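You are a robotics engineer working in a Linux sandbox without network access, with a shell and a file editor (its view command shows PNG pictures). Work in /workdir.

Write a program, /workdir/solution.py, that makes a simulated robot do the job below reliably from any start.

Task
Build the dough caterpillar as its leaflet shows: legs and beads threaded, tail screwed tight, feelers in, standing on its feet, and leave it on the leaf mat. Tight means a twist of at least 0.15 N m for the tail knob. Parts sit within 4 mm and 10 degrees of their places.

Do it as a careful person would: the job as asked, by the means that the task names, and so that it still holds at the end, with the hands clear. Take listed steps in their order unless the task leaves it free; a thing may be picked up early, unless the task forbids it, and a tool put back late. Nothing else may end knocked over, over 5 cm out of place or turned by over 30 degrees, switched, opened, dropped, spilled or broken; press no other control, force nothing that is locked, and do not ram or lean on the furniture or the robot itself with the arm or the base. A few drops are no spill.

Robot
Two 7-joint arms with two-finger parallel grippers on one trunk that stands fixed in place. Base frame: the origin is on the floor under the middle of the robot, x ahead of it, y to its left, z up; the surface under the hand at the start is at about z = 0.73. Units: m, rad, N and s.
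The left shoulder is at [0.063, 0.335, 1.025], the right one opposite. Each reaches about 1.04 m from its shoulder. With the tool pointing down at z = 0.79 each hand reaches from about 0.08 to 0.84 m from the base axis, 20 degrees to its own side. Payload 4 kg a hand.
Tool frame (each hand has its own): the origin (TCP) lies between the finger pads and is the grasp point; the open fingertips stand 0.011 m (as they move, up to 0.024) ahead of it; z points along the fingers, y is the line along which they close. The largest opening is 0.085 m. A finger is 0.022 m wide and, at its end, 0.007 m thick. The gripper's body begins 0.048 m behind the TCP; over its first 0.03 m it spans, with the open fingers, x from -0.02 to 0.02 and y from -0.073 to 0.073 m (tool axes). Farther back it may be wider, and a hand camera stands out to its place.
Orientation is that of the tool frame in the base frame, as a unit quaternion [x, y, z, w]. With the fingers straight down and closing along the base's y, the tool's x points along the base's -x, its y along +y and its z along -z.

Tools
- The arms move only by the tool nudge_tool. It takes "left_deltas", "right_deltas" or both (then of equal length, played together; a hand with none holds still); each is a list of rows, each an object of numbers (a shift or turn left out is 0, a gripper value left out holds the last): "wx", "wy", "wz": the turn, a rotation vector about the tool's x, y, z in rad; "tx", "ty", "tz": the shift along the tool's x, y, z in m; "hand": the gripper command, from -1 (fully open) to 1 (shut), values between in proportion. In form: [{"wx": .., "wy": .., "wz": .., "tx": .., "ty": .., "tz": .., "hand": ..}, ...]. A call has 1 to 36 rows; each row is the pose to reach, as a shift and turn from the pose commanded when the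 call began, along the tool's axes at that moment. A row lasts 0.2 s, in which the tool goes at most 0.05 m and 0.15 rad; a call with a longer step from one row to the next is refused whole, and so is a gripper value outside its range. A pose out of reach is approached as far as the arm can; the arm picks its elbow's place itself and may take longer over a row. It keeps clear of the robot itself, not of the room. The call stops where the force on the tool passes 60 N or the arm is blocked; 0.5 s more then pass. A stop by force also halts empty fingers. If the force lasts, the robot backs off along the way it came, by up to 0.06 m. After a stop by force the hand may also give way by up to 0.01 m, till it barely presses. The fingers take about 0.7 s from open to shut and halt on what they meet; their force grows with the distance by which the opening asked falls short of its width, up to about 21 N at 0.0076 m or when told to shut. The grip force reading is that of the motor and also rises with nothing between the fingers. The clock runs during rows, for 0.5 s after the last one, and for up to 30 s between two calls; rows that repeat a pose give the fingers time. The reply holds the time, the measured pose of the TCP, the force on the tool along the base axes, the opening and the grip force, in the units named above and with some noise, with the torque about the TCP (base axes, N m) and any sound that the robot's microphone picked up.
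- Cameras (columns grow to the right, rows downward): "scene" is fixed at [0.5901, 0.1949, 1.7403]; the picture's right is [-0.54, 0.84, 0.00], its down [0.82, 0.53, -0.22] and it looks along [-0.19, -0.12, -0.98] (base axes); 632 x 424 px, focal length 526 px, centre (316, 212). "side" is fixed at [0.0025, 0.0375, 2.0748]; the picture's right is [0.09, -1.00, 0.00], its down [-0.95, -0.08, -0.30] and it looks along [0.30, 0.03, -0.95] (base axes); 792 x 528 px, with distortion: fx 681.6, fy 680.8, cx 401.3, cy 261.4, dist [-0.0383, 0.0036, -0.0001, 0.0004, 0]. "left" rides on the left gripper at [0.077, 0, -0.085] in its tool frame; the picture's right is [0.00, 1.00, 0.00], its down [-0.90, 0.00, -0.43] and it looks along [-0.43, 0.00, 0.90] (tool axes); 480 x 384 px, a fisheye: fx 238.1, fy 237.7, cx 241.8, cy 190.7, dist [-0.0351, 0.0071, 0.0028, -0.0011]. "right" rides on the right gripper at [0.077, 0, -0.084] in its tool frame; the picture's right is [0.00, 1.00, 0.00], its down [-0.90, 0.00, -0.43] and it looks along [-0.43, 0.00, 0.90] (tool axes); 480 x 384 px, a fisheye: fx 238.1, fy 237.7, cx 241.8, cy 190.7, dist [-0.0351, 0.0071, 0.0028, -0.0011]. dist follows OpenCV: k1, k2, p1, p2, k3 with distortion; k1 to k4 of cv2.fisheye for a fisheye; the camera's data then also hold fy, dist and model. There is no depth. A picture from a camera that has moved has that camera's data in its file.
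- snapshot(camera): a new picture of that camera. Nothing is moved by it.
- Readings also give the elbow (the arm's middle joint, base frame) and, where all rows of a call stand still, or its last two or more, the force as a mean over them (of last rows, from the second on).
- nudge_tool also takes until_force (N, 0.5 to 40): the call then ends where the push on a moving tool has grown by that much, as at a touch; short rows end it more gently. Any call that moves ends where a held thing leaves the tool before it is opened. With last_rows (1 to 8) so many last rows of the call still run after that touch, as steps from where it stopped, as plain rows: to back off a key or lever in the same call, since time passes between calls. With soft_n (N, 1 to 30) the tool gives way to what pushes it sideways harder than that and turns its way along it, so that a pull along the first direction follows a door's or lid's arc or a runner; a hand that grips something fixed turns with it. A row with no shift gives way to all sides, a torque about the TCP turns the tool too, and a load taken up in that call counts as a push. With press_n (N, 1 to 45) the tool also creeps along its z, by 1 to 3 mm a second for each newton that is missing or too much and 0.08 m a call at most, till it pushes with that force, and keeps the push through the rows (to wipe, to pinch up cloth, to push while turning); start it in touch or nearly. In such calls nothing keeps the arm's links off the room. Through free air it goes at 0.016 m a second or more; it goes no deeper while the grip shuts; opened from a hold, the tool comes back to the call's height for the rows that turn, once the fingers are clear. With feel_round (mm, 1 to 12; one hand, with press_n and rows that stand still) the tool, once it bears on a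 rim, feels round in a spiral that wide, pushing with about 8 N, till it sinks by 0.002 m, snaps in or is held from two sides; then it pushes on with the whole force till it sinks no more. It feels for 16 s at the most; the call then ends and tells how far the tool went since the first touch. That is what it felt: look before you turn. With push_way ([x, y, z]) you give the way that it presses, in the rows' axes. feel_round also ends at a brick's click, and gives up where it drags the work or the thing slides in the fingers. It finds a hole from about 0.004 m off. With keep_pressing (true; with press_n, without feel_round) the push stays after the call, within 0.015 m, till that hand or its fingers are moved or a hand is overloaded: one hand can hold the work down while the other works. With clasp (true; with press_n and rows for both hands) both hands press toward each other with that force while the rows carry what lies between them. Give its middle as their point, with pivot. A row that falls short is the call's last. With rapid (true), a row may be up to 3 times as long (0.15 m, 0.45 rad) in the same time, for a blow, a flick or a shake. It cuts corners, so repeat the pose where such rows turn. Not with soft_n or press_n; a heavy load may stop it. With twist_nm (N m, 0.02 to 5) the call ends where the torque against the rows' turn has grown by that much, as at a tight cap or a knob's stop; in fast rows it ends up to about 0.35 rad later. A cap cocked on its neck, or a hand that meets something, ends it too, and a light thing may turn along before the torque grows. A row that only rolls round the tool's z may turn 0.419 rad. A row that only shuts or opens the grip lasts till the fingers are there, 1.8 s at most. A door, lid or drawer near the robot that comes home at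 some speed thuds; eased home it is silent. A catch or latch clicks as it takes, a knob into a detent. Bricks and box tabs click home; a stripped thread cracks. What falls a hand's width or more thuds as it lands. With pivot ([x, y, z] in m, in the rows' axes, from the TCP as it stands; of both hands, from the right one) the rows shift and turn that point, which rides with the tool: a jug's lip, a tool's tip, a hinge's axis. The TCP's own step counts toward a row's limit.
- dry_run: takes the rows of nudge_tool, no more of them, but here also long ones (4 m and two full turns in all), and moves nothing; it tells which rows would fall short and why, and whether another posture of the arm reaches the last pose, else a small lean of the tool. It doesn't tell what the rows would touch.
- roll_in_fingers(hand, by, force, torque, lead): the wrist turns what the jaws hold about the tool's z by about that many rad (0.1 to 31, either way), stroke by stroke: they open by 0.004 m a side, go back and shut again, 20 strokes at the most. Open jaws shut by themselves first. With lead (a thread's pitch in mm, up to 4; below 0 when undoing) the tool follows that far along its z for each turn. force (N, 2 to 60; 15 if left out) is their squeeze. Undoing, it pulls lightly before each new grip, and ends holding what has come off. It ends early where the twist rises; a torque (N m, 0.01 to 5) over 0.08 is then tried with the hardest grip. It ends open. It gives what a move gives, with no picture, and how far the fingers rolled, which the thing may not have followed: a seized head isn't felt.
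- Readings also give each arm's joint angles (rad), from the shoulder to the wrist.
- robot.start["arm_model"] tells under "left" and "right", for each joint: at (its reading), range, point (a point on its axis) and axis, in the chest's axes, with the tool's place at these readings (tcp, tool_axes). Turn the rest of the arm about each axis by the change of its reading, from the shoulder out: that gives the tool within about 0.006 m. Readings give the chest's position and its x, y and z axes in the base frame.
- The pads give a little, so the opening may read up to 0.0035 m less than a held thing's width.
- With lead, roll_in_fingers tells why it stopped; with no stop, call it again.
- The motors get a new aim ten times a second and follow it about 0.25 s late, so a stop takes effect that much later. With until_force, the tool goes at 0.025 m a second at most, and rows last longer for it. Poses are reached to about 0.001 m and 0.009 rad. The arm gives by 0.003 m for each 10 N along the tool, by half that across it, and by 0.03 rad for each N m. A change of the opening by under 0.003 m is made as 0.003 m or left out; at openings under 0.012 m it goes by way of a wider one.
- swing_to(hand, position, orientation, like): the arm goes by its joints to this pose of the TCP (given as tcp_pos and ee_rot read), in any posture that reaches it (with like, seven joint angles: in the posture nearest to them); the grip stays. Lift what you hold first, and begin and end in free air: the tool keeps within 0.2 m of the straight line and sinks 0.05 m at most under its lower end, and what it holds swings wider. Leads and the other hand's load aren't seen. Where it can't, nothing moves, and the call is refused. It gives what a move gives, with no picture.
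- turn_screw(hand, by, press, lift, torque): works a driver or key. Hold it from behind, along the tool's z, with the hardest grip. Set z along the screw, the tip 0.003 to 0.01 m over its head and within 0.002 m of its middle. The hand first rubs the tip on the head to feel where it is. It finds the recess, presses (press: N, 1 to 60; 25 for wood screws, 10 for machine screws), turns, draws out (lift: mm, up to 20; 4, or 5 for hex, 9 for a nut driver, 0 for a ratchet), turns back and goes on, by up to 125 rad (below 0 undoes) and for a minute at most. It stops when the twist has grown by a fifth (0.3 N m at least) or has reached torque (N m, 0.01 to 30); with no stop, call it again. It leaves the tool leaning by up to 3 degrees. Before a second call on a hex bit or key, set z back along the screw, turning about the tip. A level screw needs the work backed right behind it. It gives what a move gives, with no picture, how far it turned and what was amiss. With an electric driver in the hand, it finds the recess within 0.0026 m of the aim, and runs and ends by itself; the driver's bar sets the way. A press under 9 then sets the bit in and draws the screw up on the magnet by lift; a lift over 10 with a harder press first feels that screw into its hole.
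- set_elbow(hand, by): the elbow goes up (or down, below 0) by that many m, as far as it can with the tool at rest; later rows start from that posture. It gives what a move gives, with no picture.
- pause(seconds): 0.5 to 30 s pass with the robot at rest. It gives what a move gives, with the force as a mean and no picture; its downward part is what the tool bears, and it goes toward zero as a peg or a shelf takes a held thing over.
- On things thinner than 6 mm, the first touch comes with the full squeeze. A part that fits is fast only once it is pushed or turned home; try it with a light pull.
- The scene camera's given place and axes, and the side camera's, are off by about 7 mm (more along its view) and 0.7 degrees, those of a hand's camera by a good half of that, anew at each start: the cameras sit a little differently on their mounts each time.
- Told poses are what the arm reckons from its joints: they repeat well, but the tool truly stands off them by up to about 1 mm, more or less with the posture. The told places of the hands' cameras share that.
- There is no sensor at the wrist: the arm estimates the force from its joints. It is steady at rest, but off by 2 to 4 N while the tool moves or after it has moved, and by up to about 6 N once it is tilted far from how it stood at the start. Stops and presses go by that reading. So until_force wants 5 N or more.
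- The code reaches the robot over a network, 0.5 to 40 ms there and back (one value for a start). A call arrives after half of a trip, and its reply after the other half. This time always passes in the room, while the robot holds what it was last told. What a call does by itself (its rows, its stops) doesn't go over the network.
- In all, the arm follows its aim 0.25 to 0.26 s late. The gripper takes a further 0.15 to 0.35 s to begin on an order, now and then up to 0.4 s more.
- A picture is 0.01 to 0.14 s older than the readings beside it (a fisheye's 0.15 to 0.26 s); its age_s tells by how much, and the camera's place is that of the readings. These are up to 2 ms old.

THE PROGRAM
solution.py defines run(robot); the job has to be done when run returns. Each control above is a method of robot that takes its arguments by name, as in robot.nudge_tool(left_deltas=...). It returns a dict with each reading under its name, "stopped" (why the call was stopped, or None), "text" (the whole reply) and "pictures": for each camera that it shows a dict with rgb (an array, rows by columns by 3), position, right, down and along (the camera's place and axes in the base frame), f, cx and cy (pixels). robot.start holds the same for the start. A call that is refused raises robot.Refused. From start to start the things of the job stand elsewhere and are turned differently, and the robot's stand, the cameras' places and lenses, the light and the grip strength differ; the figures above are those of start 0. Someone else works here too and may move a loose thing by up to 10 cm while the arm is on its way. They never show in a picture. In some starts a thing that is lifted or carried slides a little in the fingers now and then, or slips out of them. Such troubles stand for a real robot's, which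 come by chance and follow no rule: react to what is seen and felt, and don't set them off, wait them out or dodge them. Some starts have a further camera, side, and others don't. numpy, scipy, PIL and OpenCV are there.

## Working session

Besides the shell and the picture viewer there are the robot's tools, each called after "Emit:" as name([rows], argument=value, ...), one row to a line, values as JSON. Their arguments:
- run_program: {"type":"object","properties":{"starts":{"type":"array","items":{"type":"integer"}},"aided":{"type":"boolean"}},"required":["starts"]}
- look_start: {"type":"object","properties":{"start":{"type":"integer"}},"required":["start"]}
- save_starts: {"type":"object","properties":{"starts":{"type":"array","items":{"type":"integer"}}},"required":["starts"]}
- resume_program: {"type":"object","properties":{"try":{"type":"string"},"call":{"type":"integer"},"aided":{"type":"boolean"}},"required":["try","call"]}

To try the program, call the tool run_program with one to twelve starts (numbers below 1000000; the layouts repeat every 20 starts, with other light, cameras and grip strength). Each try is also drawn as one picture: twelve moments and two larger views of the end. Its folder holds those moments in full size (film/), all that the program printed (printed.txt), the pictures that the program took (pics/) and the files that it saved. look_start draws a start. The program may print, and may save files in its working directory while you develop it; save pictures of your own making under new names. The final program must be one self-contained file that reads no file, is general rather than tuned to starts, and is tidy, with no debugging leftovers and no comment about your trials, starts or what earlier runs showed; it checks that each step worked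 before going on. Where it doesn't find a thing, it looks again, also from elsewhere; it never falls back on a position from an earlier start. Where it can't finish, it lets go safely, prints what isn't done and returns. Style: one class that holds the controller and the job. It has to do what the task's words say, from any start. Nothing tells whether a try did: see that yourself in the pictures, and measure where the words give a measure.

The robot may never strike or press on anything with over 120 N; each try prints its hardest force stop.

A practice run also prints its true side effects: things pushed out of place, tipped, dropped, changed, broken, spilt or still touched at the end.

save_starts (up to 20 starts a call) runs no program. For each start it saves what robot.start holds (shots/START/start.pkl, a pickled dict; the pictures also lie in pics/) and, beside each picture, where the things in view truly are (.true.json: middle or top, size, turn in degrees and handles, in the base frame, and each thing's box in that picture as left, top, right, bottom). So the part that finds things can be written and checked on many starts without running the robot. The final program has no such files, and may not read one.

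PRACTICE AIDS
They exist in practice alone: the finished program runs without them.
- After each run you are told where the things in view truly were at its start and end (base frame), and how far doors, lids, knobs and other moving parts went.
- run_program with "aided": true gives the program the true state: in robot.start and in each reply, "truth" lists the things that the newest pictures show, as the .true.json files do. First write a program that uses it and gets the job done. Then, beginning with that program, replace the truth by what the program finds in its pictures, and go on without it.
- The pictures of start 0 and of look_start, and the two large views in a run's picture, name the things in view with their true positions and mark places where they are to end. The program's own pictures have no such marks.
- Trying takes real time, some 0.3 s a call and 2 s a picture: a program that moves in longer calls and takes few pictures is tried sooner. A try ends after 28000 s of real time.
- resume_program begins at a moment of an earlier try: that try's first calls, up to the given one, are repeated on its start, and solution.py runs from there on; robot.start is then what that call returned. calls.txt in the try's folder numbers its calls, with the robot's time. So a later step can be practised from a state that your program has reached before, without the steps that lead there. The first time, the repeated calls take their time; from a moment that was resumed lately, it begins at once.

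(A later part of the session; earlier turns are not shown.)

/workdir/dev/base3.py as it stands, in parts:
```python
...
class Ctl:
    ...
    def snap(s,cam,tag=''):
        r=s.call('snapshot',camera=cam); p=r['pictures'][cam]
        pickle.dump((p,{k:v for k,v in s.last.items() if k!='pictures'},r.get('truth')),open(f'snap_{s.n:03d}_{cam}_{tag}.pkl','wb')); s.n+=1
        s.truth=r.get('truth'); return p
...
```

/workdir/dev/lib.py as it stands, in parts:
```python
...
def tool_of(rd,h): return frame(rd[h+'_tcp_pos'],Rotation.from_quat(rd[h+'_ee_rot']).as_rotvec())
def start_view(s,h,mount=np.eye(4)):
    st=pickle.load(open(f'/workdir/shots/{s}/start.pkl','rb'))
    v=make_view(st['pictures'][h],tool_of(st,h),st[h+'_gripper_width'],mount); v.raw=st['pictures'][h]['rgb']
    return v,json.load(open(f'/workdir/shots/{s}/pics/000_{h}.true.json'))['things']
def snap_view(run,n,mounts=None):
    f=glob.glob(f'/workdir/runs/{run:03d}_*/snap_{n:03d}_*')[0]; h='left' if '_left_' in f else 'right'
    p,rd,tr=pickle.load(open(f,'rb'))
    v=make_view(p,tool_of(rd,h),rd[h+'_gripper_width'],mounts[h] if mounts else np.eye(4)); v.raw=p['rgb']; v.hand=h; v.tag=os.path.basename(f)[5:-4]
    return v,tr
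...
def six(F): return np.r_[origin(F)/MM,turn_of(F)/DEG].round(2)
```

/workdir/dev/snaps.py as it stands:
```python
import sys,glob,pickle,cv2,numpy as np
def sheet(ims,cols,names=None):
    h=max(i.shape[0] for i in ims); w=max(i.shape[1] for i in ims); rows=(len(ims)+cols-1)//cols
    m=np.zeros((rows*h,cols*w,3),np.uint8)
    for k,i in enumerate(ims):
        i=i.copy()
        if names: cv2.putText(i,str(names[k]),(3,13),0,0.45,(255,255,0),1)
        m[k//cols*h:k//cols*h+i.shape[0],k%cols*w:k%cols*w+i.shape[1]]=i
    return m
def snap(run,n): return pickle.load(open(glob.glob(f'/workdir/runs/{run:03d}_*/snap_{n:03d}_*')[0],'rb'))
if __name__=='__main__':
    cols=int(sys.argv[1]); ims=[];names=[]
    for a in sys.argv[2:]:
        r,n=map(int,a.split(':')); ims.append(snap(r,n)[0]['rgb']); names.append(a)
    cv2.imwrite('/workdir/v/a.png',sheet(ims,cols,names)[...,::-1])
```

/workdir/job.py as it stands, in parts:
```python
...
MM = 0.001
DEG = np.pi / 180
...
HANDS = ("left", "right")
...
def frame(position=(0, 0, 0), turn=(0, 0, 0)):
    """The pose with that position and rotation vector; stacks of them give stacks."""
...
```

```bash
cd /workdir && cat > v/t.py <<'E'
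exec(open('dev/lib.py').read())
A=[]
for n in range(7,52):
    p,rd,tr=snap(9,n); A.append(six(inv(tool_of(snap(9,7)[1],'left'))@tool_of(rd,'left')))
print('static left tool std',np.std(A,0))
A=[];B=[]
for n in range(7,52):
    v,tr=snap_view(9,n); A.append(inv(v.tool)@v.pose)
m=A[0]; D=np.array([six(inv(m)@a) for a in A]); print('cam vs tool std',D.std(0)); print(six(m@frame(D.mean(0)[:3]*MM,D.mean(0)[3:]*DEG)), (m@frame(D.mean(0)[:3]*MM,D.mean(0)[3:]*DEG)))
print(snap(9,7)[0]['position'],snap(9,7)[0]['right'],snap(9,7)[0]['down'],snap(9,7)[0]['along'])
for s in range(20):
  for h in HANDS:
    v,tr=start_view(s,h); B.append(six(inv(m)@inv(v.tool)@v.pose)[3:])
print(np.mean(B,0)-D.mean(0)[3:],np.std(B,0))
E
python3 v/t.py
```

```text
static left tool std [0.0147 0.0147 0.0147 0.     0.0274 0.    ]
cam vs tool std [0.2019 0.1659 0.1797 0.073  0.0585 0.0387]
[ 76.9   -0.   -84.49 -20.02 -20.    88.39] [[-0.0003 -0.9025 -0.4307  0.0769]
 [ 1.     -0.0004  0.0001 -0.    ]
 [-0.0003 -0.4307  0.9025 -0.0845]
 [ 0.      0.      0.      1.    ]]
[0.2249 0.1287 0.9114] [0.1964 0.9804 0.006 ] [ 0.4055 -0.0868  0.9099] [ 0.8927 -0.1763 -0.4146]
[ 0.0201 -0.0264 -0.0081] [0.0582 0.0512 0.0522]
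```

```bash
cd /workdir && cat dev/ex10.py dev/ex12.py; for r in 012 013 014; do echo == $r; cut -c1-330 runs/${r}_start0/printed.txt | tail -42; done
```

```text
def run(robot):
    c=Ctl(robot); A=lambda h,l=0:aim(h*DEG,l*DEG); u=lambda a:along(a*DEG)
    h='right'; hd=np.array([0.501,0,0])
    K=np.array([0.619,-0.203,0.76]); R=A(-120)
    c.move(h,(K,R),speed=0.05); c.still(h,'knobpre'); c.hand(h,0); c.move(h,(K+0.05*UP,R),speed=0.1); c.still(h,'knobheld'); print(c.near(K))
    c.move(h,([0.52,-0.13,0.81],R),speed=0.1)
    L=A(0,50); G=hd+0.755*UP-0.008*L[:,2]
    c.hand('left',0.085)
    c.move('left',([0.36,0.12,0.95],A(90)),([0.36,0.08,0.93],A(0)),(G-0.08*u(0)+0.08*UP,L)); c.still('left','side')
    c.move('left',(G-0.06*u(0)+0.01*UP,L),speed=0.1); c.still('left','headnear')
    c.move('left',(G,L),speed=0.04,until_force=7); c.still('left','headpre'); c.hand('left',0); c.still('left','headheld'); print(c.near(hd,0.005))
    c.move(h,([0.51,-0.1,0.95],R),([0.503,-0.05,1.035],R),speed=0.1); c.still(h,'beside')
    t=c.thing('caterpillar head',hd); print(t); assert t['tilt']<3; hd=hd+2*(np.array([*t['centre'][:2],0])-hd)*(t['tilt']>0)
    c.move(h,(hd+1.033*UP,R),speed=0.05); c.still(h,'over'); print(c.thing('tail knob',hd))
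    c.move(h,(hd+1.015*UP,R),speed=0.01,until_force=5); c.still(h,'on'); print(c.thing('tail knob',hd),c.thing('caterpillar head',hd))
    for i in range(6):
        r=c.call('roll_in_fingers',hand=h,by=20,force=15,torque=0.2,lead=1.25); print(r['right_tcp_pos'],r['right_contact_force'],r['right_wrist_torque'],r['right_gripper_width'],extra(r)); c.still(h,'rolled'); print(c.thing('tail knob',hd),c.thing('caterpillar head',hd))
        if i>=3: break
    c.snap('scene')
def run(robot):
    c=Ctl(robot); A=lambda h,l=0:aim(h*DEG,l*DEG); u=lambda a:along(a*DEG)
    h='right'; hd=np.array([0.501,0,0])
    def rep(r,tag): print(tag,r['t'],r['right_tcp_pos'],'F',r['right_contact_force'],'T',r['right_wrist_torque'],'L',r['left_contact_force'],r['left_wrist_torque'],r['right_gripper_width'],'J7',r['right_joint angles'][6],extra(r))
    def roll(a,step=0.4,tz=0,**k):
        n=int(np.ceil(abs(a)/step)); r=c.call('nudge_tool',right_deltas=[dict(wz=a*i/n,tz=tz*i/n) for i in range(1,n+1)],**k); rep(r,f'roll {a:.2f}'); return r
    def look(): c.snap(h,'k'); k=c.thing('tail knob',hd); t=c.thing('caterpillar head',hd); print('      knob',k['centre'],k['yaw'],k['tilt'],'head',t['centre'],t['yaw'],t['tilt']); return k['yaw']
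    c.hand(h,0.04); roll(-2.5); c.hand(h,0)
    for i in range(5):
        roll(4.9,tz=0.001); look(); c.hand(h,0.04); roll(-4.9); c.hand(h,0)
    y=look(); still=0
    for k in range(2):
        for i in range(12):
            roll(0.4,step=0.2,tz=0.00008); y2=look(); still+=abs(wrap((y2-y)*DEG))<0.1; y=y2
            if still>=3: break
        c.hand(h,0.04); rep(c.last,'open')
        if still>=3: break
        roll(-4.8); c.hand(h,0)
== 012
right to [ 0.619 -0.203  0.76 ] err [ 0.7 -0.2 -0.1] [-0.18 -0.37 -0.1 ] strain [0.0] dq [ 0.   -0.   -0.01  0.    0.01 -0.01 -0.01] F [1.7, 1.2, -0.9] []
right grip 0 -> 0.0317 21.2 []
right to [ 0.619 -0.203  0.81 ] err [ 0.   0.4 -0.1] [ 0.16 -0.04 -0.1 ] strain [0.0] dq [-0.01 -0.   -0.02  0.    0.01 -0.01 -0.01] F [1.0, 1.6, -2.0] []
[('tail k', [0.619, -0.204, 0.796], -70.0, 1)]
right to [ 0.52 -0.13  0.81] err [-0.2  0.   1.6] [-0.06  0.1   0.41] strain [0.0] dq [ 0.01  0.    0.02 -0.   -0.01  0.01  0.02] F [1.0, 0.2, -0.7] []
left grip 0.085 -> 0.0853 0.0 []
left to [0.4149 0.     0.8401] err [ 0.8 -1.   0.7] [-0.15  0.35  0.06] strain [0.0, 0.0, 0.0] dq [-0.   -0.   -0.   -0.01 -0.01 -0.01  0.01] F [1.9, 0.5, -1.7] []
left to [0.4349 0.     0.7701] err [-0.2 -0.2  0.1] [ 0.06 -0.05  0.15] strain [0.0] dq [ 0.    0.   -0.   -0.   -0.    0.01  0.  ] F [-0.1, 1.2, -1.1] []
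left to [0.4949 0.     0.7601] err [0.3 0.1 0.2] [ 0.   -0.05  0.  ] strain [0.0] dq [ 0.01 -0.    0.01  0.   -0.   -0.01 -0.  ] F [-0.1, 0.7, -1.5] []
left grip 0 -> 0.0493 20.3 []
[('caterp', [0.501, 0.0, 0.864], 0.0, 0), ('dough ', [0.501, 0.0, 0.802], 105.0, 0), ('dough ', [0.501, -0.001, 0.93], 100.0, 0), ('dough ', [0.501, 0.0, 0.848], 91.0, 0), ('dough ', [0.5, 0.0, 0.884], 67.0, 0), ('dough ', [0.501, -0.001, 0.966], 96.0, 0)]
right to [ 0.503 -0.05   1.035] err [-0.3  0.3  0.4] [-0.06  0.1  -0.1 ] strain [0.0, 0.0] dq [-0.   -0.   -0.01 -0.    0.    0.   -0.01] F [1.2, 0.0, -2.1] []
{'name': 'caterpillar head', 'centre': [0.501, 0.0, 0.864], 'size': [0.054, 0.054, 0.265], 'yaw': 0.0, 'tilt': 0, 'foot_top_z': [0.732, 0.997]}
right to [0.501 0.    1.033] err [-0.3 -0.3 -0.8] [-0.06  0.1  -0.25] strain [0.0] dq [-0.01 -0.   -0.01  0.    0.01 -0.   -0.01] F [0.5, -0.4, -1.9] []
{'name': 'tail knob', 'centre': [0.501, -0.001, 1.02], 'size': [0.032, 0.032, 0.034], 'yaw': -70.0, 'tilt': 1, 'foot_top_z': [1.003, 1.037]}
STOP [0.5017 0.0001 1.021 ] [-0.1, 1.0, 0.1] ["stopped in row 8 (right hand): the force on the tool changed by as much as was asked; the commanded pose now lies on the row's line, as far along as the tool got"]
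{'name': 'tail knob', 'centre': [0.501, 0.0, 1.007], 'size': [0.032, 0.032, 0.034], 'yaw': -70.0, 'tilt': 0, 'foot_top_z': [0.991, 1.024]} {'name': 'caterpillar head', 'centre': [0.501, 0.0, 0.864], 'size': [0.054, 0.054, 0.265], 'yaw': 0.0, 'tilt': 0, 'foot_top_z': [0.732, 0.997]}
[0.5024, 0.0, 1.0199] [1.0, 0.2, -0.5] [-0.07, 0.15, -0.01] 0.0475 ['fingers rolled: 10.123', 'strokes: 7']
{'name': 'tail knob', 'centre': [0.502, 0.0, 1.006], 'size': [0.032, 0.032, 0.034], 'yaw': 71.0, 'tilt': 0, 'foot_top_z': [0.989, 1.022]} {'name': 'caterpillar head', 'centre': [0.501, 0.0, 0.865], 'size': [0.054, 0.054, 0.265], 'yaw': 0.0, 'tilt': 0, 'foot_top_z': [0.732, 0.997]}
[0.5009, 0.0028, 1.0179] [1.0, 0.2, -0.6] [-0.04, 0.11, -0.1] 0.0475 ['fingers rolled: 15.359', 'strokes: 6']
{'name': 'tail knob', 'centre': [0.501, 0.002, 1.003], 'size': [0.032, 0.032, 0.034], 'yaw': -92.0, 'tilt': 0, 'foot_top_z': [0.986, 1.02]} {'name': 'caterpillar head', 'centre': [0.501, 0.001, 0.865], 'size': [0.054, 0.054, 0.265], 'yaw': 0.0, 'tilt': 0, 'foot_top_z': [0.732, 0.997]}
[0.4978, 0.0034, 1.0165] [1.2, 0.4, 0.3] [0.0, 0.19, 0.03] 0.0475 ['fingers rolled: 12.392', 'strokes: 5']
{'name': 'tail knob', 'centre': [0.499, 0.004, 1.001], 'size': [0.032, 0.032, 0.034], 'yaw': -83.0, 'tilt': 1, 'foot_top_z': [0.983, 1.018]} {'name': 'caterpillar head', 'centre': [0.5, 0.002, 0.864], 'size': [0.054, 0.054, 0.265], 'yaw': 0.0, 'tilt': 1, 'foot_top_z': [0.731, 0.997]}
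[0.498, 0.0042, 1.0167] [1.2, 1.5, -1.9] [-0.35, 0.07, -0.21] 0.0468 ['fingers rolled: 2.496', 'strokes: 3', 'stopped: the twist at the wrist rose to the torque asked for']
{'name': 'tail knob', 'centre': [0.498, 0.005, 1.0], 'size': [0.032, 0.032, 0.034], 'yaw': 103.0, 'tilt': 1, 'foot_top_z': [0.983, 1.017]} {'name': 'caterpillar head', 'centre': [0.5, 0.002, 0.864], 'size': [0.054, 0.054, 0.265], 'yaw': 0.0, 'tilt': 1, 'foot_top_z': [0.731, 0.997]}
== 013
roll 3.09 472.3 [0.5016, 0.0006, 1.0206] F [0.9, 0.3, -0.3] T [-0.03, 0.08, -0.03] [-0.03, -0.24, 0.05] 0.0317 J7 -2.299 []
      knob [0.502, 0.001, 1.007] 113.0 0 head [0.502, 0.001, 0.865] 0.0 0
right grip 0.042 -> 0.0418 0.1 []
roll -4.80 479.2 [0.5016, 0.0003, 1.0205] F [0.5, 0.0, -1.7] T [0.07, -0.03, -0.07] [0.08, -0.2, -0.04] 0.0418 J7 1.677 []
right grip 0 -> 0.0317 20.9 []
roll 4.08 484.3 [0.5007, 0.0003, 1.0197] F [1.0, -0.6, -1.6] T [0.04, -0.05, -0.09] [0.0, -0.23, -0.16] 0.0313 J7 -1.581 []
right grip 0.042 -> 0.0425 0.2 []
roll -4.80 490.2 [0.5014, 0.0001, 1.0193] F [0.0, 1.1, -1.4] T [-0.26, 0.02, -0.11] [0.07, -0.24, -0.16] 0.0425 J7 2.347 []
right grip 0 -> 0.0317 20.8 []
roll 4.75 492.6 [0.5012, 0.0, 1.0202] F [0.9, 0.6, 0.1] T [-0.18, 0.16, 0.06] [-0.07, -0.17, -0.1] 0.0317 J7 2.065 ['stopped in row 2 (right hand): the torque grew by the amount asked; the commanded pose is now the measured one']
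      knob [0.501, 0.0, 1.006] -145.0 0 head [0.501, 0.0, 0.865] 0.0 0
right grip 0.042 -> 0.0418 0.2 []
roll 0.07 495.5 [0.5012, 0.0002, 1.0201] F [1.4, 0.7, -1.2] T [-0.25, 0.19, -0.12] [0.0, -0.24, -0.11] 0.0418 J7 2.011 []
right grip 0 -> 0.0317 21.3 []
rest 498.6 [0.5012, 0.0003, 1.0202] F [1.4, 0.6, -0.9] T [-0.24, 0.19, -0.08] [-0.01, -0.25, -0.13] 0.0317 J7 2.009 []
roll 0.10 499.5 [0.5013, 0.0002, 1.0202] F [1.5, 1.3, -1.2] T [-0.23, 0.27, 0.07] [0.02, -0.23, -0.13] 0.0317 J7 1.923 []
roll 0.10 500.4 [0.5013, 0.0, 1.0202] F [0.8, 1.6, -1.2] T [-0.09, 0.16, 0.0] [0.02, -0.21, -0.14] 0.0317 J7 1.833 []
      knob [0.501, 0.0, 1.006] -156.0 0 head [0.501, 0.0, 0.865] 0.0 0
roll 0.10 502.4 [0.5013, 0.0, 1.0202] F [0.3, 0.3, -0.6] T [-0.03, -0.02, 0.04] [0.02, -0.22, -0.14] 0.0317 J7 1.738 []
roll 0.10 503.3 [0.5012, 0.0, 1.0202] F [1.0, -0.1, 0.1] T [0.18, 0.21, -0.16] [-0.01, -0.23, -0.14] 0.0317 J7 1.651 []
      knob [0.501, 0.0, 1.006] -168.0 0 head [0.501, 0.0, 0.865] 0.0 0
roll 0.10 505.3 [0.5015, -0.0001, 1.0201] F [0.8, 1.0, -0.1] T [-0.14, 0.1, -0.18] [0.03, -0.2, -0.13] 0.0317 J7 1.564 []
roll 0.10 506.2 [0.5015, -0.0002, 1.0201] F [0.5, 0.2, -1.0] T [-0.04, 0.02, 0.0] [0.03, -0.22, -0.12] 0.0317 J7 1.475 []
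      knob [0.501, 0.0, 1.006] -180.0 0 head [0.501, 0.0, 0.865] 0.0 0
roll 0.10 508.1 [0.5014, -0.0001, 1.0201] F [0.1, 1.0, -1.3] T [-0.14, 0.02, 0.09] [0.0, -0.23, -0.17] 0.0317 J7 1.382 []
roll 0.10 509.1 [0.5012, 0.0, 1.0201] F [0.9, 0.8, -2.1] T [-0.16, 0.1, -0.09] [-0.01, -0.23, -0.15] 0.0317 J7 1.292 []
      knob [0.501, 0.0, 1.006] 169.0 0 head [0.501, 0.0, 0.865] 0.0 0
roll 0.25 511.6 [0.5014, -0.0009, 1.02] F [-0.4, -0.4, -2.3] T [-0.11, 0.03, -0.14] [0.07, -0.2, -0.07] 0.0317 J7 1.066 []
roll 0.25 513.1 [0.5016, -0.0002, 1.0202] F [0.9, 0.9, -1.6] T [-0.06, 0.25, -0.14] [0.05, -0.17, -0.07] 0.0317 J7 0.84 []
      knob [0.502, 0.0, 1.006] 141.0 0 head [0.501, 0.0, 0.865] 0.0 0
roll 0.25 515.7 [0.5015, -0.0002, 1.0202] F [0.9, 0.4, -1.9] T [-0.28, 0.0, -0.17] [0.06, -0.21, -0.05] 0.0317 J7 0.613 []
roll 0.25 517.2 [0.5012, -0.0004, 1.0201] F [0.2, 0.3, -1.1] T [-0.04, -0.05, -0.14] [0.08, -0.21, -0.07] 0.0317 J7 0.387 []
      knob [0.502, 0.0, 1.006] 112.0 0 head [0.501, 0.0, 0.865] 0.0 0
roll 0.25 519.8 [0.5011, -0.0004, 1.0201] F [2.1, 1.2, -0.6] T [-0.14, 0.13, 0.02] [0.12, -0.27, -0.07] 0.0317 J7 0.161 []
roll 0.25 521.3 [0.501, -0.0002, 1.0199] F [0.5, -0.5, -0.3] T [0.1, -0.06, -0.02] [0.11, -0.26, -0.07] 0.0317 J7 -0.07 []
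      knob [0.501, 0.0, 1.006] 84.0 0 head [0.501, 0.0, 0.865] 0.0 0
== 014
right grip 0.04 -> 0.04 0.0 []
roll -4.90 586.7 [0.5012, 0.0002, 1.0153] F [1.5, -0.1, -2.2] T [0.02, 0.14, -0.12] L [-0.7, 1.1, -2.4] [0.1, -0.27, 0.04] 0.04 J7 2.14 []
right grip 0 -> 0.032 20.8 []
      knob [0.501, 0.0, 1.001] 119.0 0 head [0.501, 0.0, 0.865] 0.0 0
roll 0.40 589.0 [0.5016, 0.0002, 1.0154] F [0.9, 0.6, -0.9] T [-0.09, 0.1, 0.02] L [-0.4, 0.5, -2.5] [0.09, -0.27, 0.02] 0.032 J7 1.775 []
      knob [0.501, 0.0, 1.001] 96.0 0 head [0.501, 0.0, 0.865] 0.0 0
roll 0.40 589.9 [0.5016, 0.0001, 1.0153] F [0.6, 0.0, -0.5] T [0.02, 0.26, -0.04] L [-0.5, 0.6, -2.5] [0.06, -0.26, 0.04] 0.032 J7 1.417 []
      knob [0.501, 0.001, 1.001] 73.0 0 head [0.501, 0.0, 0.865] 0.0 0
roll 0.40 590.8 [0.5007, -0.0002, 1.0154] F [0.7, -0.1, -1.6] T [0.09, 0.13, -0.08] L [-1.1, 1.0, -2.5] [0.12, -0.31, 0.05] 0.032 J7 1.054 []
      knob [0.501, 0.001, 1.001] 50.0 0 head [0.501, 0.0, 0.865] 0.0 0
roll 0.40 591.8 [0.5012, 0.0001, 1.0153] F [0.8, -0.4, -1.2] T [0.01, 0.13, 0.0] L [-0.4, 0.7, -2.4] [0.14, -0.33, 0.02] 0.032 J7 0.688 []
      knob [0.502, 0.001, 1.001] 27.0 0 head [0.501, 0.0, 0.865] 0.0 0
roll 0.40 592.7 [0.5018, 0.0002, 1.0151] F [0.1, -0.5, -0.8] T [0.03, -0.09, -0.08] L [-0.5, 1.0, -2.3] [0.08, -0.21, 0.0] 0.032 J7 0.328 []
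      knob [0.502, 0.001, 1.001] 4.0 0 head [0.501, 0.0, 0.865] 0.0 0
roll 0.40 593.6 [0.5015, 0.0001, 1.015] F [0.5, 0.6, -0.6] T [-0.1, 0.13, -0.26] L [-0.3, 0.6, -2.4] [0.11, -0.22, 0.03] 0.032 J7 -0.038 []
      knob [0.502, 0.001, 1.001] -19.0 0 head [0.501, 0.0, 0.865] 0.0 0
roll 0.40 594.6 [0.5014, 0.0002, 1.0149] F [0.9, 0.9, -1.4] T [-0.06, 0.09, -0.04] L [-0.2, 0.5, -2.0] [0.13, -0.18, 0.02] 0.032 J7 -0.396 []
      knob [0.502, 0.001, 1.001] -42.0 0 head [0.501, 0.0, 0.865] 0.0 0
roll 0.40 595.5 [0.5016, 0.0, 1.0148] F [0.0, -0.3, -1.0] T [-0.05, -0.1, -0.19] L [-0.4, 0.7, -2.2] [0.15, -0.25, 0.03] 0.032 J7 -0.754 []
      knob [0.502, 0.0, 1.0] -64.0 0 head [0.501, 0.0, 0.865] 0.0 0
roll 0.40 596.5 [0.5014, -0.0001, 1.0148] F [0.5, 0.7, -0.9] T [-0.04, -0.04, 0.04] L [-0.3, 0.4, -2.3] [0.23, -0.36, 0.0] 0.032 J7 -1.133 []
      knob [0.502, 0.0, 1.0] -88.0 0 head [0.501, 0.0, 0.865] 0.0 0
roll 0.40 597.4 [0.5012, 0.0001, 1.0143] F [0.6, 1.4, -0.3] T [-0.08, -0.04, 0.13] L [-0.7, -1.6, -2.0] [0.37, -0.31, -0.16] 0.0317 J7 -1.485 []
      knob [0.502, 0.0, 1.0] -88.0 0 head [0.501, 0.0, 0.864] -1.0 0
roll 0.40 599.0 [0.5017, -0.0002, 1.0147] F [0.7, 0.2, -0.5] T [-0.01, 0.09, -0.1] L [0.2, -1.2, -1.3] [0.24, -0.04, 0.2] 0.0317 J7 -1.848 []
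      knob [0.502, 0.0, 1.0] -111.0 0 head [0.502, 0.0, 0.864] 0.0 0
roll 0.40 600.0 [0.5014, 0.0002, 1.0147] F [1.3, -0.2, 0.9] T [-0.09, 0.04, -0.02] L [0.8, -1.3, -1.4] [0.36, -0.12, 0.24] 0.0317 J7 -2.217 []
      knob [0.502, 0.0, 1.0] -134.0 0 head [0.501, 0.0, 0.865] 0.0 0
right grip 0.04 -> 0.0403 0.2 []
open 600.9 [0.5015, -0.0001, 1.0133] F [0.3, -0.2, -0.5] T [-0.02, -0.06, -0.09] L [1.1, -1.2, -1.5] [0.25, 0.0, 0.2] 0.0403 J7 -2.217 []
roll -4.80 606.0 [0.5018, -0.0004, 1.0138] F [1.0, 0.0, -1.6] T [-0.06, 0.25, -0.01] L [1.6, 0.0, -1.8] [0.16, -0.08, 0.17] 0.0403 J7 2.094 []
right grip 0 -> 0.0317 20.4 []
roll 0.40 608.8 [0.5017, -0.0, 1.0135] F [0.6, 1.0, -1.3] T [0.03, 0.07, 0.0] L [1.2, -0.1, -1.2] [0.23, -0.1, 0.05] 0.0317 J7 1.731 []
      knob [0.502, 0.0, 1.0] -155.0 0 head [0.501, 0.0, 0.865] 0.0 0
roll 0.40 609.8 [0.5012, -0.0, 1.0135] F [0.7, 0.4, -1.7] T [0.07, 0.0, 0.17] L [0.8, 1.0, -1.0] [0.16, -0.06, -0.33] 0.032 J7 1.379 []
      knob [0.501, 0.0, 1.0] -167.0 0 head [0.501, 0.0, 0.865] -1.0 0
roll 0.40 610.7 [0.5016, 0.0001, 1.0135] F [-0.1, 0.2, -0.9] T [0.11, 0.17, 0.16] L [1.1, 1.6, -2.0] [-0.16, 0.05, -0.22] 0.0317 J7 1.009 []
      knob [0.501, 0.002, 1.0] -167.0 0 head [0.501, 0.001, 0.864] -1.0 0
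roll 0.40 611.7 [0.5017, -0.0002, 1.0133] F [0.9, 0.3, -0.5] T [-0.22, 0.13, -0.17] L [1.4, 2.0, -2.6] [-0.04, -0.02, -0.12] 0.0317 J7 0.646 []
      knob [0.502, 0.002, 1.0] -166.0 0 head [0.501, 0.001, 0.864] -1.0 0
right grip 0.04 -> 0.0407 0.0 []
open 612.6 [0.5018, -0.0002, 1.0132] F [1.3, 0.3, -0.6] T [-0.25, 0.19, -0.17] L [1.2, 1.9, -2.4] [-0.02, -0.09, -0.08] 0.0407 J7 0.646 []
```

```bash
cd /workdir && for r in 015 016; do echo == $r; cut -c1-300 runs/${r}_start0/printed.txt | tail -52; done
```

```text
== 015
rif 0.3 620.8 [0.5014, 0.0008, 1.0135] F [0.9, 0.4, -1.4] T [-0.27, 0.15, -0.14] L [0.1, 1.7, -2.4] [0.06, -0.27, -0.06] 0.0475 J7 -1.089 ['fingers rolled: 2.007', 'strokes: 2']
      knob [0.504, 0.002, 1.0] 141.0 1 head [0.502, 0.001, 0.864] -1.0 1 [0.731, 0.997]
rif 0.8 638.2 [0.501, 0.0024, 1.0133] F [0.3, -0.3, -0.9] T [-0.1, 0.06, 0.02] L [0.5, -1.7, -2.3] [0.35, -0.36, 0.07] 0.0475 J7 -1.937 ['fingers rolled: 2.007', 'strokes: 3']
      knob [0.501, 0.006, 1.0] 93.0 1 head [0.501, 0.003, 0.865] -1.0 1 [0.731, 0.998]
right to [0.501  0.006  1.0135] err [ 0.4 -0.2 -0.4] [0.   0.23 0.  ] strain [0.0, 0.0] dq [-0.09  0.15 -0.39 -0.01  0.29  0.14 -0.16] F [0.5, 0.2, -1.0] []
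right grip 0 -> 0.032 21.5 []
left grip 0.075 -> 0.0756 0.0 []
Traceback (most recent call last):
  File "solution.py", line 118, in run
    c.hand('left',0.075); L=c.pose('left'); c.move('left',(L[0]+[-0.07,0,0.02],None),(L[0]+[-0.1,0,0.15],None),([0.34,0.15,0.98],A(30)),([0.36,0.3,1.0],A(-180)),speed=0.15,spin=1.0); look()
                                            ~~~~~~^^^^^^^^^^^^^^^^^^^^^^^^^^^^^^^^^^^^^^^^^^^^^^^^^^^^^^^^^^^^^^^^^^^^^^^^^^^^^^^^^^^^^^^^^^^^^^^^^^^^^^^^^^^^^^^^^^^^^^^^^^^^^^^^^^^
  File "solution.py", line 84, in move
    r=s.call('nudge_tool',**{h+'_deltas':s.rows(h,c)},**k)
  File "solution.py", line 65, in call
    r=getattr(s.r,name)(**k)
Refused: row 16 steps farther than a row can; nothing moved
== 016
roll -2.10 knob -166.0 [-166.0] [0.501, 0.001, 1.001] bead 93.0 head 0.0 | Tz -0.06 -0.16 F [0.9, 0.4, -0.7] [1.5, 1.9, -2.9] 0.0407 0.2 []
right grip 0 -> 0.0317 21.1 []
roll 0.22 knob -176.0 [-176.0] [0.502, 0.0, 1.0] bead 93.0 head -1.0 | Tz -0.18 0.11 F [0.0, 1.9, -0.9] [1.9, -0.3, -2.2] 0.0317 20.8 []
roll 0.22 knob -176.0 [-176.0] [0.503, 0.001, 1.0] bead 93.0 head -1.0 | Tz 0.03 -0.34 F [0.4, 1.9, -1.7] [0.4, 1.3, -2.8] 0.032 20.8 []
roll 0.22 knob -176.0 [-176.0] [0.503, 0.0, 1.0] bead 93.0 head -1.0 | Tz -0.14 -0.19 F [-0.3, 1.2, -1.0] [0.6, 0.6, -2.1] 0.0317 20.9 []
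roll 0.22 knob -176.0 [-176.0] [0.503, 0.0, 1.0] bead 93.0 head -1.0 | Tz 0.27 -0.42 F [1.3, 2.9, -1.9] [-0.2, 0.1, -2.9] 0.0317 20.7 []
roll 0.22 knob 178.0 [178.0] [0.502, 0.0, 1.0] bead 93.0 head -1.0 | Tz 0.2 -0.2 F [0.2, 1.1, -2.3] [-0.6, -0.6, -1.5] 0.032 20.9 []
roll 0.22 knob 178.0 [178.0] [0.501, 0.0, 1.0] bead 93.0 head -1.0 | Tz 0.03 -0.09 F [0.5, 1.3, -1.3] [1.0, 0.0, -2.4] 0.0317 20.8 []
roll 0.22 knob 174.0 [174.0] [0.501, 0.001, 1.0] bead 92.0 head -1.0 | Tz 0.1 -0.37 F [0.4, -0.1, -1.0] [1.0, 1.4, -2.9] 0.0317 20.6 []
roll 0.22 knob 175.0 [175.0] [0.501, 0.003, 1.0] bead 93.0 head -1.0 | Tz -0.18 -0.05 F [0.6, -1.2, -0.8] [0.3, 2.3, -3.1] 0.032 20.7 []
roll 0.22 knob 164.0 [164.0] [0.501, 0.003, 1.0] bead 93.0 head -1.0 | Tz -0.01 -0.01 F [1.5, -0.7, -1.5] [-0.4, 2.1, -3.3] 0.0317 20.8 []
roll 0.22 knob 151.0 [151.0] [0.501, 0.004, 1.0] bead 93.0 head -1.0 | Tz 0.04 0.0 F [0.4, -1.8, -1.1] [0.0, 2.2, -3.4] 0.0317 20.6 []
roll 0.22 knob 139.0 [139.0] [0.502, 0.003, 1.0] bead 93.0 head -1.0 | Tz 0.07 -0.16 F [1.2, -0.7, -1.7] [-0.1, 1.9, -2.8] 0.0317 20.4 []
roll 0.22 knob 138.0 [138.0] [0.503, 0.003, 1.0] bead 92.0 head -2.0 | Tz 0.25 -0.45 F [0.5, 1.5, -1.1] [0.9, 1.9, -2.8] 0.0317 20.5 []
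roll 0.22 knob 138.0 [138.0] [0.503, 0.002, 1.0] bead 92.0 head -1.0 | Tz 0.26 -0.16 F [-0.4, 0.8, -0.5] [1.3, 0.5, -2.9] 0.032 20.0 []
roll 0.22 knob 139.0 [139.0] [0.505, 0.003, 1.0] bead 93.0 head -1.0 | Tz 0.05 0.09 F [-0.1, -0.3, -1.4] [1.0, -0.4, -2.6] 0.0317 20.5 []
roll 0.22 knob 138.0 [138.0] [0.505, 0.002, 1.0] bead 92.0 head -1.0 | Tz 0.12 -0.19 F [0.9, 0.4, -1.3] [0.7, 0.2, -2.6] 0.032 21.1 []
roll 0.22 knob 139.0 [139.0] [0.507, 0.002, 1.0] bead 93.0 head -1.0 | Tz 0.07 -0.15 F [0.5, 1.6, -0.2] [1.0, 0.2, -2.2] 0.0317 21.0 []
roll 0.22 knob 138.0 [138.0] [0.507, 0.001, 0.999] bead 92.0 head -2.0 | Tz 0.31 -0.25 F [1.1, 0.4, -1.4] [0.0, -1.3, -2.3] 0.0317 20.9 []
roll 0.22 knob 138.0 [138.0] [0.51, -0.001, 0.999] bead 92.0 head -1.0 | Tz 0.29 -0.19 F [0.4, 1.7, 0.4] [-0.2, -1.9, -2.2] 0.032 20.6 []
roll 0.22 knob 138.0 [138.0] [0.51, -0.004, 0.999] bead 92.0 head -1.0 | Tz 0.11 -0.08 F [0.9, 1.3, 0.1] [-0.4, -2.0, -2.5] 0.0317 20.4 []
roll 0.22 knob 138.0 [138.0] [0.51, -0.007, 0.999] bead 92.0 head -2.0 | Tz 0.22 -0.09 F [0.7, 3.1, -1.1] [-0.4, -2.9, -3.2] 0.0317 20.6 []
roll 0.22 knob 138.0 [138.0] [0.511, -0.011, 0.999] bead 92.0 head -2.0 | Tz 0.12 -0.1 F [1.0, 1.5, -0.9] [-0.8, -2.4, -3.0] 0.031 20.6 []
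roll 0.22 knob 138.0 [138.0] [0.515, -0.025, 0.998] bead 91.0 head -2.0 | Tz -0.1 0.09 F [1.2, 1.8, -1.7] [-0.2, -1.7, -1.7] 0.0 14.1 ['stopped in row 1 (right hand): the held thing left the tool; the commanded pose is now the measured one']
roll 0.22 knob 138.0 [138.0] [0.516, -0.025, 0.998] bead 91.0 head -2.0 | Tz -0.23 0.02 F [1.3, 2.0, -1.5] [0.5, 0.1, -2.2] 0.0 13.8 []
roll 0.22 knob 138.0 [138.0] [0.516, -0.025, 0.998] bead 91.0 head -2.0 | Tz -0.18 0.05 F [1.3, -0.4, -1.1] [0.4, 0.6, -2.1] 0.0 14.0 []
roll -0.22 knob 138.0 [138.0] [0.516, -0.025, 0.998] bead 91.0 head -2.0 | Tz -0.04 0.08 F [1.1, -0.1, -1.4] [0.2, 0.6, -2.1] 0.0 13.3 []
roll -0.22 knob 138.0 [138.0] [0.516, -0.025, 0.998] bead 91.0 head -2.0 | Tz -0.02 0.08 F [1.6, 0.2, 0.7] [0.2, 0.6, -2.1] 0.0 13.8 []
roll -0.22 knob 138.0 [138.0] [0.517, -0.025, 0.998] bead 91.0 head -2.0 | Tz -0.02 0.06 F [1.0, -0.5, -0.8] [0.2, 0.6, -2.2] 0.0 13.7 []
roll -0.22 knob 138.0 [138.0] [0.517, -0.025, 0.997] bead 91.0 head -2.0 | Tz -0.07 0.07 F [0.4, 0.0, -1.1] [-0.1, 0.6, -2.4] 0.0 13.5 []
roll -0.22 knob 138.0 [138.0] [0.517, -0.025, 0.997] bead 91.0 head -2.0 | Tz 0.03 0.06 F [0.5, 0.2, -1.7] [0.1, 0.6, -2.3] 0.0 13.7 []
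roll -0.22 knob 138.0 [138.0] [0.517, -0.025, 0.997] bead 91.0 head -2.0 | Tz 0.0 0.06 F [1.2, 1.2, -1.6] [0.1, 0.7, -2.3] 0.0 13.9 []
roll -0.22 knob 137.0 [137.0] [0.518, -0.025, 0.997] bead 91.0 head -2.0 | Tz -0.11 0.06 F [1.7, 0.7, -1.5] [0.2, 0.6, -2.3] 0.0 13.9 []
roll -0.22 knob 137.0 [137.0] [0.518, -0.025, 0.997] bead 91.0 head -2.0 | Tz -0.21 0.06 F [0.3, 0.6, -0.7] [0.0, 0.7, -2.2] 0.0 13.7 []
roll -0.22 knob 137.0 [137.0] [0.518, -0.025, 0.997] bead 91.0 head -2.0 | Tz -0.04 0.07 F [1.4, 0.5, -0.4] [0.0, 0.7, -2.2] 0.0 13.6 []
roll -0.22 knob 137.0 [137.0] [0.518, -0.025, 0.997] bead 91.0 head -2.0 | Tz -0.1 0.06 F [1.0, -0.3, -0.8] [-0.2, 0.7, -2.2] 0.0 14.5 []
roll -0.22 knob 137.0 [137.0] [0.518, -0.025, 0.997] bead 91.0 head -2.0 | Tz -0.08 0.06 F [1.4, 0.1, -2.2] [-0.2, 0.7, -2.4] 0.0 13.7 []
roll -0.22 knob 137.0 [137.0] [0.518, -0.025, 0.997] bead 91.0 head -2.0 | Tz -0.08 0.07 F [0.9, 0.3, -1.7] [0.0, 0.7, -2.4] 0.0 14.0 []
roll -0.22 knob 137.0 [137.0] [0.518, -0.025, 0.997] bead 91.0 head -2.0 | Tz -0.21 0.08 F [0.5, 0.1, -1.4] [0.0, 0.5, -2.3] 0.0 13.7 []
roll -0.22 knob 137.0 [137.0] [0.518, -0.025, 0.997] bead 91.0 head -2.0 | Tz 0.0 0.06 F [0.0, 0.5, -1.3] [-0.2, 0.6, -2.3] 0.0 13.5 []
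roll -0.22 knob 137.0 [137.0] [0.518, -0.025, 0.997] bead 91.0 head -2.0 | Tz -0.06 0.07 F [0.6, 0.3, -0.4] [0.2, 0.5, -2.2] 0.0 14.3 []
roll -0.22 knob 137.0 [137.0] [0.518, -0.025, 0.997] bead 91.0 head -2.0 | Tz -0.08 0.08 F [-0.8, -0.4, -0.5] [0.1, 0.5, -2.4] 0.0 13.6 []
roll -0.22 knob 137.0 [137.0] [0.518, -0.025, 0.997] bead 91.0 head -2.0 | Tz -0.09 0.07 F [0.4, -0.1, -0.6] [0.0, 0.7, -2.3] 0.0 13.5 []
roll -0.22 knob 137.0 [137.0] [0.518, -0.025, 0.997] bead 91.0 head -2.0 | Tz -0.15 0.05 F [0.9, 0.3, -0.9] [-0.3, 0.7, -2.2] 0.0 14.3 []
roll -0.22 knob 137.0 [137.0] [0.518, -0.025, 0.997] bead 91.0 head -2.0 | Tz -0.11 0.08 F [1.3, 0.3, -1.6] [0.0, 0.4, -2.1] 0.0 14.0 []
roll -0.22 knob 137.0 [137.0] [0.518, -0.025, 0.997] bead 91.0 head -2.0 | Tz -0.1 0.06 F [1.2, 0.3, -0.4] [0.0, 0.7, -2.2] 0.0 13.5 []
rif 0.15 knob 137.0 [137.0] [0.518, -0.025, 0.997] bead 91.0 head -2.0 | Tz -0.14 0.08 F [1.2, 0.0, -0.3] [0.1, 0.4, -2.3] 0.0 13.8 ['fingers rolled: 0.0', 'strokes: 0', 'stopped: the jaws are shut, and hold nothing']
rif 0.2 knob 137.0 [137.0] [0.518, -0.025, 0.997] bead 91.0 head -2.0 | Tz -0.15 0.06 F [1.3, 0.1, -0.3] [0.3, 0.7, -2.5] 0.0 13.8 ['fingers rolled: 0.0', 'strokes: 0', 'stopped: the jaws are shut, and hold nothing']
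rif 0.25 knob 137.0 [137.0] [0.518, -0.025, 0.997] bead 91.0 head -2.0 | Tz -0.13 0.07 F [1.2, 0.1, -0.4] [0.3, 0.6, -2.4] 0.0 14.2 ['fingers rolled: 0.0', 'strokes: 0', 'stopped: the jaws are shut, and hold nothing']
```

```bash
cd /workdir && ls && ls src dev && cat src/a_geometry.py
```

```text
dev
job.py
pics
runs
shots
solution.py
src
start0
tab.py
v
dev:
ba.py
base.py
base2.py
base3.py
cam.py
ex1.py
ex10.py
ex11.py
ex12.py
ex13.py
ex14.py
ex15.py
ex2.py
ex3.py
ex4.py
ex5.py
ex6.py
ex7.py
ex8.py
ex9.py
gripfit.py
k2.py
kin.py
lib.py
mont.py
ortho.py
snaps.py
st0.py
t_k2.py

src:
a_geometry.py
b_shapes.py
c_seeing.py
"""Builds the dough caterpillar of the leaflet and leaves it standing on the leaf mat.

The head is stood on the mat with its rod up, the legs and beads are threaded from above, and
the tail knob is screwed on while the other hand holds the head. The caterpillar is then tipped
onto its feet and gets its feelers. Everything is found with the two hand cameras, by fitting
the outlines of the parts to the edges in the pictures.
"""
from types import SimpleNamespace as Record

import cv2
import numpy as np
from numpy.linalg import inv, norm
from scipy.spatial.transform import Rotation

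MM = 0.001
DEG = np.pi / 180
UP = np.array([0.0, 0.0, 1.0])
HANDS = ("left", "right")
TABLE = 0.73
MAT_TOP = TABLE + 2 * MM


# ------------------------------------------------------------------ poses, as 4 x 4 matrices

def frame(position=(0, 0, 0), turn=(0, 0, 0)):
    """The pose with that position and rotation vector; stacks of them give stacks."""
    position, turn = np.broadcast_arrays(np.asarray(position, float), np.asarray(turn, float))
    pose = np.zeros(turn.shape[:-1] + (4, 4))
    matrices = Rotation.from_rotvec(turn.reshape(-1, 3).copy()).as_matrix()
    pose[..., :3, :3] = matrices.reshape(turn.shape + (3,))
    pose[..., :3, 3] = position
    pose[..., 3, 3] = 1
    return pose


def origin(pose):
    return pose[..., :3, 3]


def turn_of(pose):
    turns = Rotation.from_matrix(pose[..., :3, :3].reshape(-1, 3, 3)).as_rotvec()
    return turns.reshape(pose.shape[:-2] + (3,))


def apply(pose, points):
    return points @ np.swapaxes(pose[..., :3, :3], -1, -2) + pose[..., None, :3, 3]


def moved(pose, shift):
    return frame(shift) @ pose


def placed(pose, position):
    return moved(pose, position - origin(pose))


def at_height(pose, z):
    return moved(pose, np.multiply.outer(z - pose[..., 2, 3], UP))


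def upright(position, yaw=0.0):
    return frame(position, np.multiply.outer(yaw, UP))


def aim(position, heading, lean=0.0):
    """A tool pose, fingers down, that leans them toward the heading and its camera away."""
    return upright(position, heading) @ frame(turn=(0, np.pi - lean, 0))


def heading_of(pose):
    return np.arctan2(-pose[..., 0, 1], pose[..., 1, 1])


def tilt_of(pose):
    return np.arccos(np.clip(pose[2, 2], -1, 1))


def toward(heading):
    return np.array([np.cos(heading), np.sin(heading), 0.0])


def wrap(angle):
    return (angle + np.pi) % (2 * np.pi) - np.pi


def unit(vectors):
    return vectors / np.maximum(norm(vectors, axis=-1, keepdims=True), 1e-12)


def apart(one, other):
    """The level distance between two poses."""
    return norm((origin(one) - origin(other))[..., :2], axis=-1)


def between(start, end, swing, share):
    """The pose a share of the way along a straight move that swings so far about the vertical."""
    rest = turn_of(inv(start) @ upright((0, 0, 0), -swing) @ end)
    pose = upright((0, 0, 0), swing * share) @ start @ frame(turn=rest * share)
    return placed(pose, origin(start) + (origin(end) - origin(start)) * share)
```

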